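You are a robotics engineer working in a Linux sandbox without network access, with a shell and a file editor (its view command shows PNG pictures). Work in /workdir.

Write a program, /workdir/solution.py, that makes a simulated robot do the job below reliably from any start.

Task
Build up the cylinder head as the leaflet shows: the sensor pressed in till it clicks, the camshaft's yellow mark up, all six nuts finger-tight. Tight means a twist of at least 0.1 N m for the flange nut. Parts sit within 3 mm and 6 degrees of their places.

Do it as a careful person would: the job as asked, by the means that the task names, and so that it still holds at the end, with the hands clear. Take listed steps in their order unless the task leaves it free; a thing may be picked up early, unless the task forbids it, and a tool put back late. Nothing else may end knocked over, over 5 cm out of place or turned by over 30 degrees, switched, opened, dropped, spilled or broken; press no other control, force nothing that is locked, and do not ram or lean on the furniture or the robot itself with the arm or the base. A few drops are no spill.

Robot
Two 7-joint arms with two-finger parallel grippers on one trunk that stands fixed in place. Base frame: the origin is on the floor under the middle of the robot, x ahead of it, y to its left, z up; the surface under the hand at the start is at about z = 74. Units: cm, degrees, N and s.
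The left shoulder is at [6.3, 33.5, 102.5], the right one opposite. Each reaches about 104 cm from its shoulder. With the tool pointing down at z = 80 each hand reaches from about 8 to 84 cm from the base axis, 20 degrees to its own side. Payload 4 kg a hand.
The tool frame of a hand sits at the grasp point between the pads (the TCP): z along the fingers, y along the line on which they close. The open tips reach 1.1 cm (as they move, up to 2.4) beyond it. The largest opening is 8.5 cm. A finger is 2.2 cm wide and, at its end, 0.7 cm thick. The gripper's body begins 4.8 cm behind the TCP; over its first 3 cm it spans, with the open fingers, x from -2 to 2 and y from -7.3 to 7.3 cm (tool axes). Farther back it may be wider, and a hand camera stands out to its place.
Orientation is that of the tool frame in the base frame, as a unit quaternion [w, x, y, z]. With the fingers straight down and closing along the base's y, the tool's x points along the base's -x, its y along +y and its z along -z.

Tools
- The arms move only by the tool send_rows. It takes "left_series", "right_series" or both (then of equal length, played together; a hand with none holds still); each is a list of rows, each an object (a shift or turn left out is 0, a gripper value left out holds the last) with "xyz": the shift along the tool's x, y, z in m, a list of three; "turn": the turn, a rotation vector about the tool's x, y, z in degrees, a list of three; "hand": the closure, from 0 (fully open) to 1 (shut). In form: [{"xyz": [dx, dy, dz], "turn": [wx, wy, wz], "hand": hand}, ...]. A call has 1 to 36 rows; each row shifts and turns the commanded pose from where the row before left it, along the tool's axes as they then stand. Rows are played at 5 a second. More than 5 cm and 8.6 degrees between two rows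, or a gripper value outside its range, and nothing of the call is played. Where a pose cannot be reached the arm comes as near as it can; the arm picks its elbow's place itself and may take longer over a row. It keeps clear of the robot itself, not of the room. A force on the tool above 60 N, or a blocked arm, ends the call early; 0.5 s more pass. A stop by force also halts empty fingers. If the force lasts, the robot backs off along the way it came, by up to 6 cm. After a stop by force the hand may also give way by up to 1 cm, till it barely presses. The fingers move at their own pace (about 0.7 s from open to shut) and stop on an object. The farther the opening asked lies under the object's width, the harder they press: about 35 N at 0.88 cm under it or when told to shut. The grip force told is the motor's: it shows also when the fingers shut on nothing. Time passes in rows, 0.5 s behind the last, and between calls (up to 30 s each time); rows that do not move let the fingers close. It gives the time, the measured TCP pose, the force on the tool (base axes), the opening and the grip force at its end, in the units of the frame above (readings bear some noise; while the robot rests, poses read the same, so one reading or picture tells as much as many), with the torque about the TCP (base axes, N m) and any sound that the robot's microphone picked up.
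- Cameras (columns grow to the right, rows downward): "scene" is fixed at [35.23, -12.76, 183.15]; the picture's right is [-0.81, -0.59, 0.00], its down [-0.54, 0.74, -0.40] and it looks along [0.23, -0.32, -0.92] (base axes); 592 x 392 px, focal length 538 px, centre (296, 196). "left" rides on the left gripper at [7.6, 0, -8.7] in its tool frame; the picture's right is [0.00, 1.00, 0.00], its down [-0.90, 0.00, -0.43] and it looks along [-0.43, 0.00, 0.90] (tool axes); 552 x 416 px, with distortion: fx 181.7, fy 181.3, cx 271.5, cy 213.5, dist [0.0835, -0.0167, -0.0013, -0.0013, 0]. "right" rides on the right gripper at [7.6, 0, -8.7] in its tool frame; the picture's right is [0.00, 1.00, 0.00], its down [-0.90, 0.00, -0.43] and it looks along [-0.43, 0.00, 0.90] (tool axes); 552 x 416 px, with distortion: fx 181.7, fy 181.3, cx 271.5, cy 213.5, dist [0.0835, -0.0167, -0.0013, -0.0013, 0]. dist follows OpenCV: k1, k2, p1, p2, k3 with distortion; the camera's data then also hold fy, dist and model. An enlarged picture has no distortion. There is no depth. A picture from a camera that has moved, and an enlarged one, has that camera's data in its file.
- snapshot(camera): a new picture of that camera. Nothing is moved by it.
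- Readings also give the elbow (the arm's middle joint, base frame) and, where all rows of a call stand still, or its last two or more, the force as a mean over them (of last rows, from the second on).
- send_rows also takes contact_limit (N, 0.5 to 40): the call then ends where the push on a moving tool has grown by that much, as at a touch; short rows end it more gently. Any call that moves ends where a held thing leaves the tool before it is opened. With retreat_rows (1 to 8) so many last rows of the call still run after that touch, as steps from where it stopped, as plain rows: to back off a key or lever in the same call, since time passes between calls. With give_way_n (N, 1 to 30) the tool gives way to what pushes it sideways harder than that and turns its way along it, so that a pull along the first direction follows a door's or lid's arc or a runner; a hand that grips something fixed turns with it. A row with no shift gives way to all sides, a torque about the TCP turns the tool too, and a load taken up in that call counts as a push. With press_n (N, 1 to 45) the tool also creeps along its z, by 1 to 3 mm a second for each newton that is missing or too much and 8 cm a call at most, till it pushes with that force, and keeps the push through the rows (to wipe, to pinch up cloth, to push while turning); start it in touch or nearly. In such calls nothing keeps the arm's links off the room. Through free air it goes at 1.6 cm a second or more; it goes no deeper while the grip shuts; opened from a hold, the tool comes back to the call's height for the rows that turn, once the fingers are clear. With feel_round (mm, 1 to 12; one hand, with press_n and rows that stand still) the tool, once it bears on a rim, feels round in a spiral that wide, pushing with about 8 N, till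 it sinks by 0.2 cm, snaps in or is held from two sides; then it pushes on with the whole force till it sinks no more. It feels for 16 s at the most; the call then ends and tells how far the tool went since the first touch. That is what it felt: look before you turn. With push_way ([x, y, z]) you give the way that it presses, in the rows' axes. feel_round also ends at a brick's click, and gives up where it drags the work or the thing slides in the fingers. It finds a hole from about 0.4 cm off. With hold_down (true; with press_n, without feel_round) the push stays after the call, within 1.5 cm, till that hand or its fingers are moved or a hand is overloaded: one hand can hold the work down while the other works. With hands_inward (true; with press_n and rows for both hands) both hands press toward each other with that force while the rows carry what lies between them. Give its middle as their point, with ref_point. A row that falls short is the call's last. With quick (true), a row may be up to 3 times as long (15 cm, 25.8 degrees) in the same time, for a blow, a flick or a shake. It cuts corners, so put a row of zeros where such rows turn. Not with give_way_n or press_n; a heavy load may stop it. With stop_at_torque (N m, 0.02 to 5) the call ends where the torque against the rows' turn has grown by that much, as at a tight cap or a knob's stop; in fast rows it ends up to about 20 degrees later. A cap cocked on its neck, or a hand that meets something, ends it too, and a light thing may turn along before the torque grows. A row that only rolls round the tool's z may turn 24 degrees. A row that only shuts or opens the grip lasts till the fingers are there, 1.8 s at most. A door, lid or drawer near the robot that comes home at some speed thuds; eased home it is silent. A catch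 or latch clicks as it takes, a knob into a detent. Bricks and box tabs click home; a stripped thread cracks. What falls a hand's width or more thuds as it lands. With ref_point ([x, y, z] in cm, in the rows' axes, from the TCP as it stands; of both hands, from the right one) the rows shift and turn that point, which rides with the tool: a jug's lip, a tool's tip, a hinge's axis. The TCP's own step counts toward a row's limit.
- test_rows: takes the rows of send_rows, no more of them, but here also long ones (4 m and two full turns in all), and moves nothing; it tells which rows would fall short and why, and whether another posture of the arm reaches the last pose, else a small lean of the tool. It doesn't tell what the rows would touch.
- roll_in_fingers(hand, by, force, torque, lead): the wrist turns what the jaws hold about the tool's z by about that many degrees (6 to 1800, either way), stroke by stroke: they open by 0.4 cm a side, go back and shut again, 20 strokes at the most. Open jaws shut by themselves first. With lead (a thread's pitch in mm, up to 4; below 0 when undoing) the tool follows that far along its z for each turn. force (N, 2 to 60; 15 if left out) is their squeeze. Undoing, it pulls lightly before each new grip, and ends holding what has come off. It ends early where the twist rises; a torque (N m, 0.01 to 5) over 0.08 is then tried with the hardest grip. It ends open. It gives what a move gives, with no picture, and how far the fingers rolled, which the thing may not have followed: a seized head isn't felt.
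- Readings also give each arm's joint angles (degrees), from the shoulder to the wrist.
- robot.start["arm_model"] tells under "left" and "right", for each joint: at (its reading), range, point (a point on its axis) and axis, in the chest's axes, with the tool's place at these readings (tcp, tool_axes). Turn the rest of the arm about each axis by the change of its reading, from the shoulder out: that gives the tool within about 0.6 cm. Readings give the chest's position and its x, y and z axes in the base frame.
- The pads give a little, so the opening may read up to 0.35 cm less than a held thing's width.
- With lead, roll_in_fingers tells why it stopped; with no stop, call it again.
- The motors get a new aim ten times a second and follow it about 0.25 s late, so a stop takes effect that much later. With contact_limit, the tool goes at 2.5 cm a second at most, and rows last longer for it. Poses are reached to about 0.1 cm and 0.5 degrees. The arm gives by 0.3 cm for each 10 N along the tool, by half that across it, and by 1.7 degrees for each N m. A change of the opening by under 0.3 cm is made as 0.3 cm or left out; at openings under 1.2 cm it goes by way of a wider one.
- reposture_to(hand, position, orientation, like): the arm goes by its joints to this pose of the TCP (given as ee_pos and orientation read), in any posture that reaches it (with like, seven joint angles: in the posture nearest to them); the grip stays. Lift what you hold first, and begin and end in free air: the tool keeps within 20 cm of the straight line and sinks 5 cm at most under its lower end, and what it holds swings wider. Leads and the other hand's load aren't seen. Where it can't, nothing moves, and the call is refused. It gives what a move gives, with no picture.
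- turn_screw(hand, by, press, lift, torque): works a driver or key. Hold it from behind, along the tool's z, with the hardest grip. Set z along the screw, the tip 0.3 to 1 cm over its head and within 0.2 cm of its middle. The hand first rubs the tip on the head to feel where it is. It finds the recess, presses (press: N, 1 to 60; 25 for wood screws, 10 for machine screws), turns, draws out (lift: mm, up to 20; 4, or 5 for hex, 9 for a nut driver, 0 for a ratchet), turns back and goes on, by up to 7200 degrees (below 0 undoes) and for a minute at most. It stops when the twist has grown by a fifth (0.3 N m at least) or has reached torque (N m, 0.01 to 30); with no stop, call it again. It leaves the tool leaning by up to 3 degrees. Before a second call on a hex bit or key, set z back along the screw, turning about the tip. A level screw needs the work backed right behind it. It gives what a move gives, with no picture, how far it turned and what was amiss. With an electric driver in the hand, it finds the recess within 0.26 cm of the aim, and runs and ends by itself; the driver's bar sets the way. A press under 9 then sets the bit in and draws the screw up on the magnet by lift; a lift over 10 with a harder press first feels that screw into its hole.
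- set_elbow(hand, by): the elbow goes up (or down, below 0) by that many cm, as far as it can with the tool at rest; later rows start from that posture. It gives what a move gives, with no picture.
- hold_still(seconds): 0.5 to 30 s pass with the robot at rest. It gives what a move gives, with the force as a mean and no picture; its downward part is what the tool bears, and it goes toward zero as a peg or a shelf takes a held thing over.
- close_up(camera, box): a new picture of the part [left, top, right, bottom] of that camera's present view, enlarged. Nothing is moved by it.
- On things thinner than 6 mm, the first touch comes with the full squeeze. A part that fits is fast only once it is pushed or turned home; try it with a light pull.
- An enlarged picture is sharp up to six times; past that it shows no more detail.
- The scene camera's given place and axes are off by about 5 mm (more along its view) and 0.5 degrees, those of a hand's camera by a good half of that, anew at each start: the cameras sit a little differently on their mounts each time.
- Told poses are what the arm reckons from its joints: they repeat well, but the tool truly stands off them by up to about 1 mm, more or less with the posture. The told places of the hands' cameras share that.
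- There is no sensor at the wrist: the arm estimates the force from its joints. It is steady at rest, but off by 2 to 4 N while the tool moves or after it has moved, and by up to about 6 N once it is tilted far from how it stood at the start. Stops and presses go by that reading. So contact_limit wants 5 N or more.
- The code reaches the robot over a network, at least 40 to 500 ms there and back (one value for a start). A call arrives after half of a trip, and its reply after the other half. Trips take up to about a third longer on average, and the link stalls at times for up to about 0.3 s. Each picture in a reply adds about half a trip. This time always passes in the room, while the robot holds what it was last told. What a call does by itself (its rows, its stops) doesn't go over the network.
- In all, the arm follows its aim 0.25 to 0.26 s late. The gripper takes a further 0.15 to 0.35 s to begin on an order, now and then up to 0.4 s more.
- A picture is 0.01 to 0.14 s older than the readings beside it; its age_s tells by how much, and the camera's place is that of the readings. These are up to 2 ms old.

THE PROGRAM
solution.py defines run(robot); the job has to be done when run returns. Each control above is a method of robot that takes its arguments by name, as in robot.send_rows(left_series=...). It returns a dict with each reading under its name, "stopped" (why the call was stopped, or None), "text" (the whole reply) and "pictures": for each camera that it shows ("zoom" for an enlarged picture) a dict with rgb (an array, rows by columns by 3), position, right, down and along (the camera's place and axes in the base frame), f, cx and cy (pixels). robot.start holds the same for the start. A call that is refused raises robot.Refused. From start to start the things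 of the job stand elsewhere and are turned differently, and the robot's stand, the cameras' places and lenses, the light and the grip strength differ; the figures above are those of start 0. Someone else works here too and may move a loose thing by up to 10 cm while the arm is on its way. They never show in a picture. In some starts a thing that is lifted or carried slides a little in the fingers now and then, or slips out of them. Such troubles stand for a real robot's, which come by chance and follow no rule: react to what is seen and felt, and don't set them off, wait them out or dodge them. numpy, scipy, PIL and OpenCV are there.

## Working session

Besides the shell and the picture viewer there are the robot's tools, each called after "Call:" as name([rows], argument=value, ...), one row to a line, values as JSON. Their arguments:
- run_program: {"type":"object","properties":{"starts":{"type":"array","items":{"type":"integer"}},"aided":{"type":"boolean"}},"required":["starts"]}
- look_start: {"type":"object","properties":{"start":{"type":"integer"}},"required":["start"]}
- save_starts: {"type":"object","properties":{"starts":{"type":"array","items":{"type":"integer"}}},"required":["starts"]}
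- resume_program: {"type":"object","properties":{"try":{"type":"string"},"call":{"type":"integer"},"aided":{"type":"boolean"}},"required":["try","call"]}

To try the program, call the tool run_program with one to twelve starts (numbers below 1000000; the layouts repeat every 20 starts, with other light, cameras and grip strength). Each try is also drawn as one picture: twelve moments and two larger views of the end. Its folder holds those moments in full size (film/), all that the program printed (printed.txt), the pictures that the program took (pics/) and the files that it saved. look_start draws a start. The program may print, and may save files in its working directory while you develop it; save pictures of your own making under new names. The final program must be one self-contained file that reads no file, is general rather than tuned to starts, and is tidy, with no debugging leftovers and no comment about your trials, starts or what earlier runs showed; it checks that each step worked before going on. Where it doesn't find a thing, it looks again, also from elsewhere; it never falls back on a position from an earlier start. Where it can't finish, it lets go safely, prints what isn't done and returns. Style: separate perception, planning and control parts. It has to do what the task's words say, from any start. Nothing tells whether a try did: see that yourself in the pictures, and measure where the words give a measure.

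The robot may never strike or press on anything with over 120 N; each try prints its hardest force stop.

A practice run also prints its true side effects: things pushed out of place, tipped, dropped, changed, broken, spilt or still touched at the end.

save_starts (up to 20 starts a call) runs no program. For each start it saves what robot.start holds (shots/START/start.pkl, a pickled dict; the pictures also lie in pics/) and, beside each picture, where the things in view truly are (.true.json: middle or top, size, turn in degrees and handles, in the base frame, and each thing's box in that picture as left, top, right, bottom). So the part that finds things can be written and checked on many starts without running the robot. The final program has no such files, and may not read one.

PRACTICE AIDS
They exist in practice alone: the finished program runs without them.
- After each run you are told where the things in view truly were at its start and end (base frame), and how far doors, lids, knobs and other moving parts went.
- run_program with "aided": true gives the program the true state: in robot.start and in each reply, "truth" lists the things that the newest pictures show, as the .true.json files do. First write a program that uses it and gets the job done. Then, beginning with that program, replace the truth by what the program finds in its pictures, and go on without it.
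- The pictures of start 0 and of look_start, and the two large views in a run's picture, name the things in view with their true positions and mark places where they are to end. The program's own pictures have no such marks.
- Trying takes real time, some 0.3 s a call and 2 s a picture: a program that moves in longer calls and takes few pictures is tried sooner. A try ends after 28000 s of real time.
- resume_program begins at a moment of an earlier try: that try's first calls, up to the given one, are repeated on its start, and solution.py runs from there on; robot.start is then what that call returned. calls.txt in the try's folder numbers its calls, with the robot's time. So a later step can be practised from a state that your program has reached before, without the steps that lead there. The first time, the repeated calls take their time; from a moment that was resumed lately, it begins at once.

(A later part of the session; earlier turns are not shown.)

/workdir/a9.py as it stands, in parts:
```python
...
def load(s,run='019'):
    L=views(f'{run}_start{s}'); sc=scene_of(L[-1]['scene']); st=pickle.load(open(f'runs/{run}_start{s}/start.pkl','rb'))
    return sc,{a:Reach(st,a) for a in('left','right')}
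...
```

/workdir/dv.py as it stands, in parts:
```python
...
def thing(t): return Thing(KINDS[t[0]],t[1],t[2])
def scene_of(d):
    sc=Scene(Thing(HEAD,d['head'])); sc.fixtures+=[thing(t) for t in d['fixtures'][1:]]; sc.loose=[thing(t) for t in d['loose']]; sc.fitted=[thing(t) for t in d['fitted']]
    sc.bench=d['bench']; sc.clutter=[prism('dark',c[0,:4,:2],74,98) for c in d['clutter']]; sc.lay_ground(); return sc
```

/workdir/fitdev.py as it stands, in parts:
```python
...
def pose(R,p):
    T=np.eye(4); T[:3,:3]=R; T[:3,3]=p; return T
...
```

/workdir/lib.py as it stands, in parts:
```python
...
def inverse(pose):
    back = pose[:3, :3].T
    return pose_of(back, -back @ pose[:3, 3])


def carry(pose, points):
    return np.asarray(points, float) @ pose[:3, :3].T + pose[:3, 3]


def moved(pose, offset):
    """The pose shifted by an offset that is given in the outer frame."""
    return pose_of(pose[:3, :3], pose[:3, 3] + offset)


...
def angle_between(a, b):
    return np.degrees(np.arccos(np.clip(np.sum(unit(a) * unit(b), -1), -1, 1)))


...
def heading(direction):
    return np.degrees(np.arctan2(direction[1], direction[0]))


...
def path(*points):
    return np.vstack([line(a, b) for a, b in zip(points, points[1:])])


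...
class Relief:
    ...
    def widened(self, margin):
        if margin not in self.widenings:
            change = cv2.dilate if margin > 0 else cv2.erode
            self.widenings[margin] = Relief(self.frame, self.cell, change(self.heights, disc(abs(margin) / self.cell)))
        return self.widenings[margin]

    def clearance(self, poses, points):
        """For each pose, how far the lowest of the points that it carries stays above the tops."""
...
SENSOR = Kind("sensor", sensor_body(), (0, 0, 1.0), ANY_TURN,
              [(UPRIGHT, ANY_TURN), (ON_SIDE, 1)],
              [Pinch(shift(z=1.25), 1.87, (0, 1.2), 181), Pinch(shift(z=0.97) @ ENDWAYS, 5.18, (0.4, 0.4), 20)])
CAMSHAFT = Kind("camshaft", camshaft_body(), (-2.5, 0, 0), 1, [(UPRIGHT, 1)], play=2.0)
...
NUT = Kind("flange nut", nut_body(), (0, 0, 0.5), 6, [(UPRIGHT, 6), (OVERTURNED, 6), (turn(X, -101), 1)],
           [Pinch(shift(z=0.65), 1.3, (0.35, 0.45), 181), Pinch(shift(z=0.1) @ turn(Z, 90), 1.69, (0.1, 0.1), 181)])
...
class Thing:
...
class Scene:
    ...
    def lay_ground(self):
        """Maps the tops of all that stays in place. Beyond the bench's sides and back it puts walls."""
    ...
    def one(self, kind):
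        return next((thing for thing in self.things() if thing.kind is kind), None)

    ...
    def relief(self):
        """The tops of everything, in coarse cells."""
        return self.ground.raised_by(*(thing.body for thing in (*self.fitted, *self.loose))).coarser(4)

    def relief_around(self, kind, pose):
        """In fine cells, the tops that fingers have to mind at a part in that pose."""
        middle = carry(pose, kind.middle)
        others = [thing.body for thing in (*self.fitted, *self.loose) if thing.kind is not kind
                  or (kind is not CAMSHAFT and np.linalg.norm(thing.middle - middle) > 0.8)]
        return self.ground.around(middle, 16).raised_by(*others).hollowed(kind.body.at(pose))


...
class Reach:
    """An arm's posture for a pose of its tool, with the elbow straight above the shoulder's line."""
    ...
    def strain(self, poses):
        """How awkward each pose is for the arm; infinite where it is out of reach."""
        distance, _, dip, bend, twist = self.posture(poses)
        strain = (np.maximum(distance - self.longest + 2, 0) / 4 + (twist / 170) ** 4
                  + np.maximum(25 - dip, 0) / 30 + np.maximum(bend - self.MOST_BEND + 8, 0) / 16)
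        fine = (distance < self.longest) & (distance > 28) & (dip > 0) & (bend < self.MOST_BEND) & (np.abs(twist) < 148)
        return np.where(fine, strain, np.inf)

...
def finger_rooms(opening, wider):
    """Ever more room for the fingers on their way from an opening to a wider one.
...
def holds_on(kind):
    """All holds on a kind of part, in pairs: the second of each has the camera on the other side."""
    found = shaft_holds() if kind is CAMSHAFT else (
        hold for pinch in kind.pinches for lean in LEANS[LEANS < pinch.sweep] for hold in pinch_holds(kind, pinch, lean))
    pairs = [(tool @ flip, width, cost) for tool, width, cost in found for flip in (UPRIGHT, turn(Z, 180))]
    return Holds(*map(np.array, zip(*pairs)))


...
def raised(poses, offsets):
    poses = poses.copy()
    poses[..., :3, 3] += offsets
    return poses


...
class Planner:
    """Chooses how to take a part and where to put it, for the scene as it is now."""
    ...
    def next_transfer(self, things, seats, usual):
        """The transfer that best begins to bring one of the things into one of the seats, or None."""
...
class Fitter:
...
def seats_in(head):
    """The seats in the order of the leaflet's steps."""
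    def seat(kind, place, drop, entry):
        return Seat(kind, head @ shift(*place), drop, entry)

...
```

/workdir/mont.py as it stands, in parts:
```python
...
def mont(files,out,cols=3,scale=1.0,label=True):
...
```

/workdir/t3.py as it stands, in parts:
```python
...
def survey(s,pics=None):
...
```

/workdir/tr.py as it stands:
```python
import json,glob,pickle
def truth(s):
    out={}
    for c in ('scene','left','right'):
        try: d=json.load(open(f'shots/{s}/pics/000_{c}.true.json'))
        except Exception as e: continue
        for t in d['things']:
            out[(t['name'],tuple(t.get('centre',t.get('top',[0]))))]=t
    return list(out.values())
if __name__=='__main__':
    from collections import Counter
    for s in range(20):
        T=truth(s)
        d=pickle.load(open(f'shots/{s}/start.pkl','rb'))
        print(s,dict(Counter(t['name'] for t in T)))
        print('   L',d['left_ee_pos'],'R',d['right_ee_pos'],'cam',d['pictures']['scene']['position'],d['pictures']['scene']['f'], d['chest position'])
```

```bash
cd /workdir && export OMP_NUM_THREADS=1 OPENBLAS_NUM_THREADS=1 && mkdir -p scenes && cat > mkscenes.py <<'E'
from t3 import *
from collections import Counter
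def things(L): return [(t.kind.name,t.pose.copy(),t.support) for t in L]
def dump(sc): return dict(head=sc.head.pose,fixtures=things(sc.fixtures),loose=things(sc.loose),fitted=[],bench=sc.bench,clutter=[c.corners for c in sc.clutter])
for s in (20,36,26,32,37,38,27):
    sc=survey(s)[0]; pickle.dump(dump(sc),open(f'scenes/{s%20}.pkl','wb'))
for f in sorted(glob.glob('runs/01[6-9]*/scene.pkl')):
    s=int(f.split('start')[1].split('/')[0]); d=pickle.load(open(f,'rb')); pickle.dump(d,open(f'scenes/{s%20}.pkl','wb'))
for s in range(20):
    try: d=pickle.load(open(f'scenes/{s}.pkl','rb'))
    except Exception: print(s,'none'); continue
    print(s,dict(Counter(t[0].split()[-1] for t in d['loose']+d['fixtures'])),len(d['clutter']),[(t[0][-6:],round(float(t[2]),2)) for t in d['loose'] if t[2]<.6])
E
python3 mkscenes.py; python3 -c "
import pickle
print(list(pickle.load(open('bund.pkl','rb')).keys()))"; ls runs/014_start3 runs/015_start24
```

```text
0 {'cap': 3, 'follower': 4, 'sensor': 1, 'adjuster': 4, 'nut': 7, 'camshaft': 1, 'head': 1, 'leaflet': 1, 'tray': 1, 'block': 1, 'rest': 1} 0 [('sensor', 0.59), ('juster', 0.57), ('juster', 0.58), ('ge nut', 0.41)]
1 {'cap': 3, 'follower': 4, 'adjuster': 4, 'nut': 6, 'sensor': 1, 'camshaft': 1, 'head': 1, 'leaflet': 1, 'tray': 1, 'block': 1, 'rest': 1} 0 [('juster', 0.56), ('juster', 0.5)]
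2 {'cap': 3, 'nut': 6, 'follower': 4, 'sensor': 1, 'adjuster': 4, 'camshaft': 1, 'head': 1, 'leaflet': 1, 'tray': 1, 'rest': 1, 'block': 1} 0 [('sensor', 0.51)]
3 none
4 none
5 {'sensor': 1, 'follower': 3, 'adjuster': 3, 'camshaft': 1, 'cap': 5, 'nut': 7, 'head': 1, 'leaflet': 1, 'tray': 1, 'block': 1, 'rest': 1} 0 [('ng cap', 0.46), ('juster', 0.39)]
6 {'camshaft': 1, 'follower': 4, 'adjuster': 4, 'cap': 3, 'sensor': 1, 'nut': 6, 'head': 1, 'leaflet': 1, 'rest': 1, 'block': 1, 'tray': 1} 0 []
7 {'camshaft': 1, 'cap': 3, 'follower': 3, 'adjuster': 4, 'nut': 6, 'sensor': 1, 'head': 1, 'leaflet': 1, 'rest': 1, 'tray': 1, 'block': 1} 0 [('mshaft', 0.47), ('juster', 0.57)]
8 {'cap': 3, 'sensor': 1, 'nut': 6, 'follower': 5, 'adjuster': 4, 'camshaft': 1, 'head': 1, 'leaflet': 1, 'tray': 1, 'rest': 1, 'block': 1} 1 [('llower', 0.39)]
9 {'cap': 3, 'nut': 6, 'sensor': 1, 'adjuster': 6, 'follower': 2, 'camshaft': 1, 'head': 1, 'leaflet': 1, 'rest': 1, 'block': 1, 'tray': 1} 1 [('juster', 0.58), ('juster', 0.52)]
10 {'follower': 5, 'sensor': 1, 'cap': 3, 'nut': 6, 'adjuster': 4, 'camshaft': 1, 'head': 1, 'leaflet': 1, 'tray': 1, 'block': 1, 'rest': 1} 1 [('llower', 0.59)]
11 {'follower': 9, 'nut': 6, 'adjuster': 5, 'sensor': 1, 'cap': 4, 'head': 1, 'leaflet': 1, 'tray': 1, 'block': 1, 'rest': 1} 0 [('llower', 0.39), ('llower', 0.45), ('ng cap', 0.48), ('llower', 0.51), ('juster', 0.48), ('llower', 0.46), ('llower', 0.5)]
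12 {'camshaft': 1, 'cap': 3, 'follower': 4, 'sensor': 1, 'adjuster': 5, 'nut': 6, 'head': 1, 'leaflet': 1, 'rest': 1, 'tray': 1, 'block': 1} 0 [('juster', 0.56)]
13 {'follower': 4, 'adjuster': 4, 'nut': 5, 'sensor': 1, 'camshaft': 1, 'cap': 3, 'head': 1, 'leaflet': 1, 'tray': 1, 'rest': 1, 'block': 1} 0 [('sensor', 0.57)]
14 {'follower': 4, 'nut': 6, 'adjuster': 4, 'sensor': 1, 'camshaft': 1, 'cap': 3, 'head': 1, 'leaflet': 1, 'tray': 1, 'rest': 1, 'block': 1} 1 []
15 {'follower': 7, 'cap': 3, 'sensor': 1, 'nut': 6, 'adjuster': 4, 'camshaft': 1, 'head': 1, 'leaflet': 1, 'tray': 1, 'rest': 1, 'block': 1} 0 [('llower', 0.39), ('llower', 0.38)]
16 {'camshaft': 1, 'cap': 3, 'follower': 4, 'adjuster': 4, 'nut': 6, 'sensor': 1, 'head': 1, 'leaflet': 1, 'tray': 1, 'rest': 1, 'block': 1} 0 []
17 {'camshaft': 1, 'follower': 4, 'adjuster': 4, 'nut': 6, 'sensor': 1, 'cap': 3, 'head': 1, 'leaflet': 1, 'rest': 1, 'block': 1, 'tray': 1} 0 [('juster', 0.58)]
18 {'camshaft': 1, 'follower': 4, 'adjuster': 3, 'nut': 6, 'sensor': 1, 'cap': 3, 'head': 1, 'leaflet': 1, 'rest': 1, 'tray': 1, 'block': 1} 0 [('juster', 0.5)]
19 {'follower': 6, 'cap': 3, 'sensor': 2, 'adjuster': 4, 'nut': 6, 'camshaft': 1, 'head': 1, 'leaflet': 1, 'tray': 1, 'rest': 1, 'block': 1} 0 [('sensor', 0.53), ('llower', 0.39), ('juster', 0.39), ('sensor', 0.58)]
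[20, 36, 26, 32, 37, 38, 27]
runs/014_start3:
calls.txt
film
film.png
log.pkl
pics
printed.txt
solution.py

runs/015_start24:
calls.txt
film
film.png
pics
printed.txt
solution.py
```

```bash
cd /workdir && export OMP_NUM_THREADS=1 OPENBLAS_NUM_THREADS=1 && cat > a13.py <<'E'
from a9 import *
sc,R=load(15); P=Planner(sc,R,[]); h=holds_on(FOLLOWER)
t=[t for t in sc.loose if t.kind is FOLLOWER and t.support>.5][0]
print(inverse(sc.head.pose)@t.pose, heading(sc.head.pose[:3,0]), sc.head.pose[:3,3])
print([(x.kind.name[-6:],carry(inverse(sc.head.pose),x.middle).round(1).tolist()) for x in sc.things() if np.linalg.norm(x.middle-t.middle)<20])
tools=t.pose@h.tools
lean=angle_between(tools[:,:3,2],-Z); tilt=np.degrees(np.arcsin(np.abs(tools[:,2,1]).clip(0,1)))
ok=(lean<62)&(tilt<35)
for s,r in R.items():
    st=r.strain(tools); f=ok&np.isfinite(st)&np.isfinite(r.strain(raised(tools,1.5*Z)))
    c=P.relief.widened(.8).clearance(tools[f],HAND_SKIN)
    print(s,f.sum(),sorted(set(zip(h.widths[f].tolist(),lean[f].round().tolist()))),c.max())
    for w in np.unique(h.widths[f]):
        g=f&(h.widths==w); print(w,[P.scene.relief_around(FOLLOWER,t.pose).widened(m).clearance(tools[g],sk).max().round(2) for sk,m,_ in finger_rooms(w,.7)],P.relief.widened(.8).clearance(tools[g],HAND_SKIN).max())
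E
python3 a13.py; python3 - <<'E'
import sys; sys.path.insert(0,'/workdir')
from mont import mont
mont([f'/workdir/shots/{s}/pics/000_scene.png' if False else __import__('glob').glob(f'/workdir/shots/{s}/pics/*scene*.png')[0] for s in (15,16,14,7)],'/workdir/v/a.png',2,1.3) if False else None
E
cat mont.py; ls shots/15/pics
```

```text
[[-0.32 -0.95 -0.   -2.49]
 [ 0.95 -0.32  0.   10.65]
 [-0.   -0.    1.    0.  ]
 [ 0.    0.    0.    1.  ]] -90.12845117675322 [65.94  1.52 74.  ]
[('r head', [0.0, 0.0, 0.0]), ('eaflet', [-11.3, 25.9, -0.0]), ('juster', [-3.5, -2.2, 6.7]), ('juster', [-7.0, -2.2, 6.7]), ('juster', [7.0, -2.2, 6.7]), ('juster', [3.5, -2.2, 6.7]), ('llower', [-3.5, -0.1, 8.9]), ('llower', [3.5, -0.1, 8.9]), ('llower', [-7.0, -0.1, 8.9]), ('ng cap', [14.6, 16.0, 1.0]), ('sensor', [-16.1, 13.9, 0.9]), ('llower', [-2.4, 10.7, 0.7])]
left 914 [(1.4, 8.0), (1.4, 15.0), (1.4, 30.0), (1.4, 45.0), (1.4, 60.0), (5.9, 7.0), (5.9, 15.0), (5.9, 30.0), (5.9, 45.0)] 2.6814498901367188
1.4 [np.float64(0.76), np.float64(0.76), np.float64(-1.51), np.float64(0.76), np.float64(0.76), np.float64(-1.73)] 2.6814498901367188
5.9 [np.float64(0.36), np.float64(0.36), np.float64(2.12), np.float64(0.36), np.float64(0.36), np.float64(-0.01)] 0.8693618774414062
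right 99 [(5.9, 15.0), (5.9, 30.0)] -1.6459197998046875
5.9 [np.float64(0.36), np.float64(0.36), np.float64(1.89), np.float64(0.36), np.float64(0.36), np.float64(-0.01)] -1.6459197998046875
import sys
from PIL import Image, ImageDraw
def mont(files,out,cols=3,scale=1.0,label=True):
    ims=[Image.open(f).convert('RGB') if isinstance(f,str) else Image.fromarray(f) for f in files]
    w=int(max(i.width for i in ims)*scale); h=int(max(i.height for i in ims)*scale)
    rows=(len(ims)+cols-1)//cols
    W=Image.new('RGB',(w*cols,h*rows))
    for k,im in enumerate(ims):
        im=im.resize((int(im.width*scale),int(im.height*scale)),Image.LANCZOS)
        if label and isinstance(files[k],str): ImageDraw.Draw(im).text((3,3),files[k].split('/')[-1][:-4],fill=(255,255,0))
        W.paste(im,((k%cols)*w,(k//cols)*h))
    W.save(out)
if __name__=='__main__':
    mont(sys.argv[4:],sys.argv[1],int(sys.argv[2]),float(sys.argv[3]))
000_left.json
000_left.png
000_left.true.json
000_right.json
000_right.png
000_right.true.json
000_scene.json
000_scene.png
000_scene.true.json
```

```bash
cd /workdir && export OMP_NUM_THREADS=1 OPENBLAS_NUM_THREADS=1 && cat > t4.py <<'E'
from dv import *
from tr import truth
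np.set_printoptions(suppress=True,precision=2,linewidth=200)
def load(s):
    sc=scene_of(pickle.load(open(f'scenes/{s}.pkl','rb'))); sc.clutter=[]; sc.lay_ground()
    T=truth(s); cam=[t for t in T if t['name']=='camshaft'][0]
    def real(x):
        if x.kind is CAMSHAFT: return True
        if x.kind in (NUT,SENSOR): return x.support>.5 and (not sc.one(CAMSHAFT) or np.linalg.norm((sc.one(CAMSHAFT).skin-x.middle)[:,:2],axis=1).min()>.8)
        return any(t['name']==x.kind.name and np.linalg.norm(np.array(t['centre'])-x.middle)<1 for t in T if 'centre' in t)
    sc.loose=[x for x in sc.loose if real(x)]
    st=pickle.load(open(f'shots/{s%20}/start.pkl','rb')); return sc,{a:Reach(st,a) for a in('left','right')}
L=lambda T:round(float(angle_between(T[:3,2],-Z)))
def play(s,sc,R,show=4.5):
    side='left'; t0=time.time(); n=0
    for seats in seats_in(sc.head.pose):
        while seats:
            t=time.time(); P=Planner(sc,R,[]); TH=[th for th in sc.loose if th.kind is seats[0].kind]
            o=TH and P.next_transfer(TH,seats,side); n+=1
            if not o:
                print(s,'NONE' if TH else 'missing',seats[0].kind.name,[(carry(inverse(sc.head.pose),x.middle).round(1),x.pose[2,:3].round(1)) for x in TH]); break
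            side=o.side; st=not any(o.seat is x for x in seats)
            if st or o.cost>show: print(s,f'{o.thing.kind.name[-8:]:8}',carry(inverse(sc.head.pose),o.thing.middle).round(0),o.thing.pose[2,:3].round(1),side[0],round(o.cost,1),o.width,L(o.pick),L(o.goal@inverse(o.thing.pose)@o.pick),f'{time.time()-t:.0f}s','stop' if st else '')
            if st: o.thing.pose=moved(o.goal,(o.seat.pose[2,3]-o.goal[2,3])*Z); continue
            sc.loose.remove(o.thing); sc.fitted.append(Thing(o.thing.kind,o.seat.pose)); seats[:]=[x for x in seats if x is not o.seat]
    print(s,'total',n,round(time.time()-t0),flush=True)
if __name__=='__main__':
    for s in map(int,sys.argv[1:]): play(s,*load(s),show=float('inf') if len(sys.argv)>4 else 4.5)
E
(python3 t4.py 0 1 2 5 6 7 8 9 10 > v/p1.txt 2>&1 &) ; python3 t4.py 11 12 13 14 15 16 17 18 19 > v/p2.txt 2>&1; sleep 20; cat v/p1.txt v/p2.txt
```

```text
Still running in the background as job /tmp/bash_jobs.1000/73acd0beb01d (pid 6062).
```

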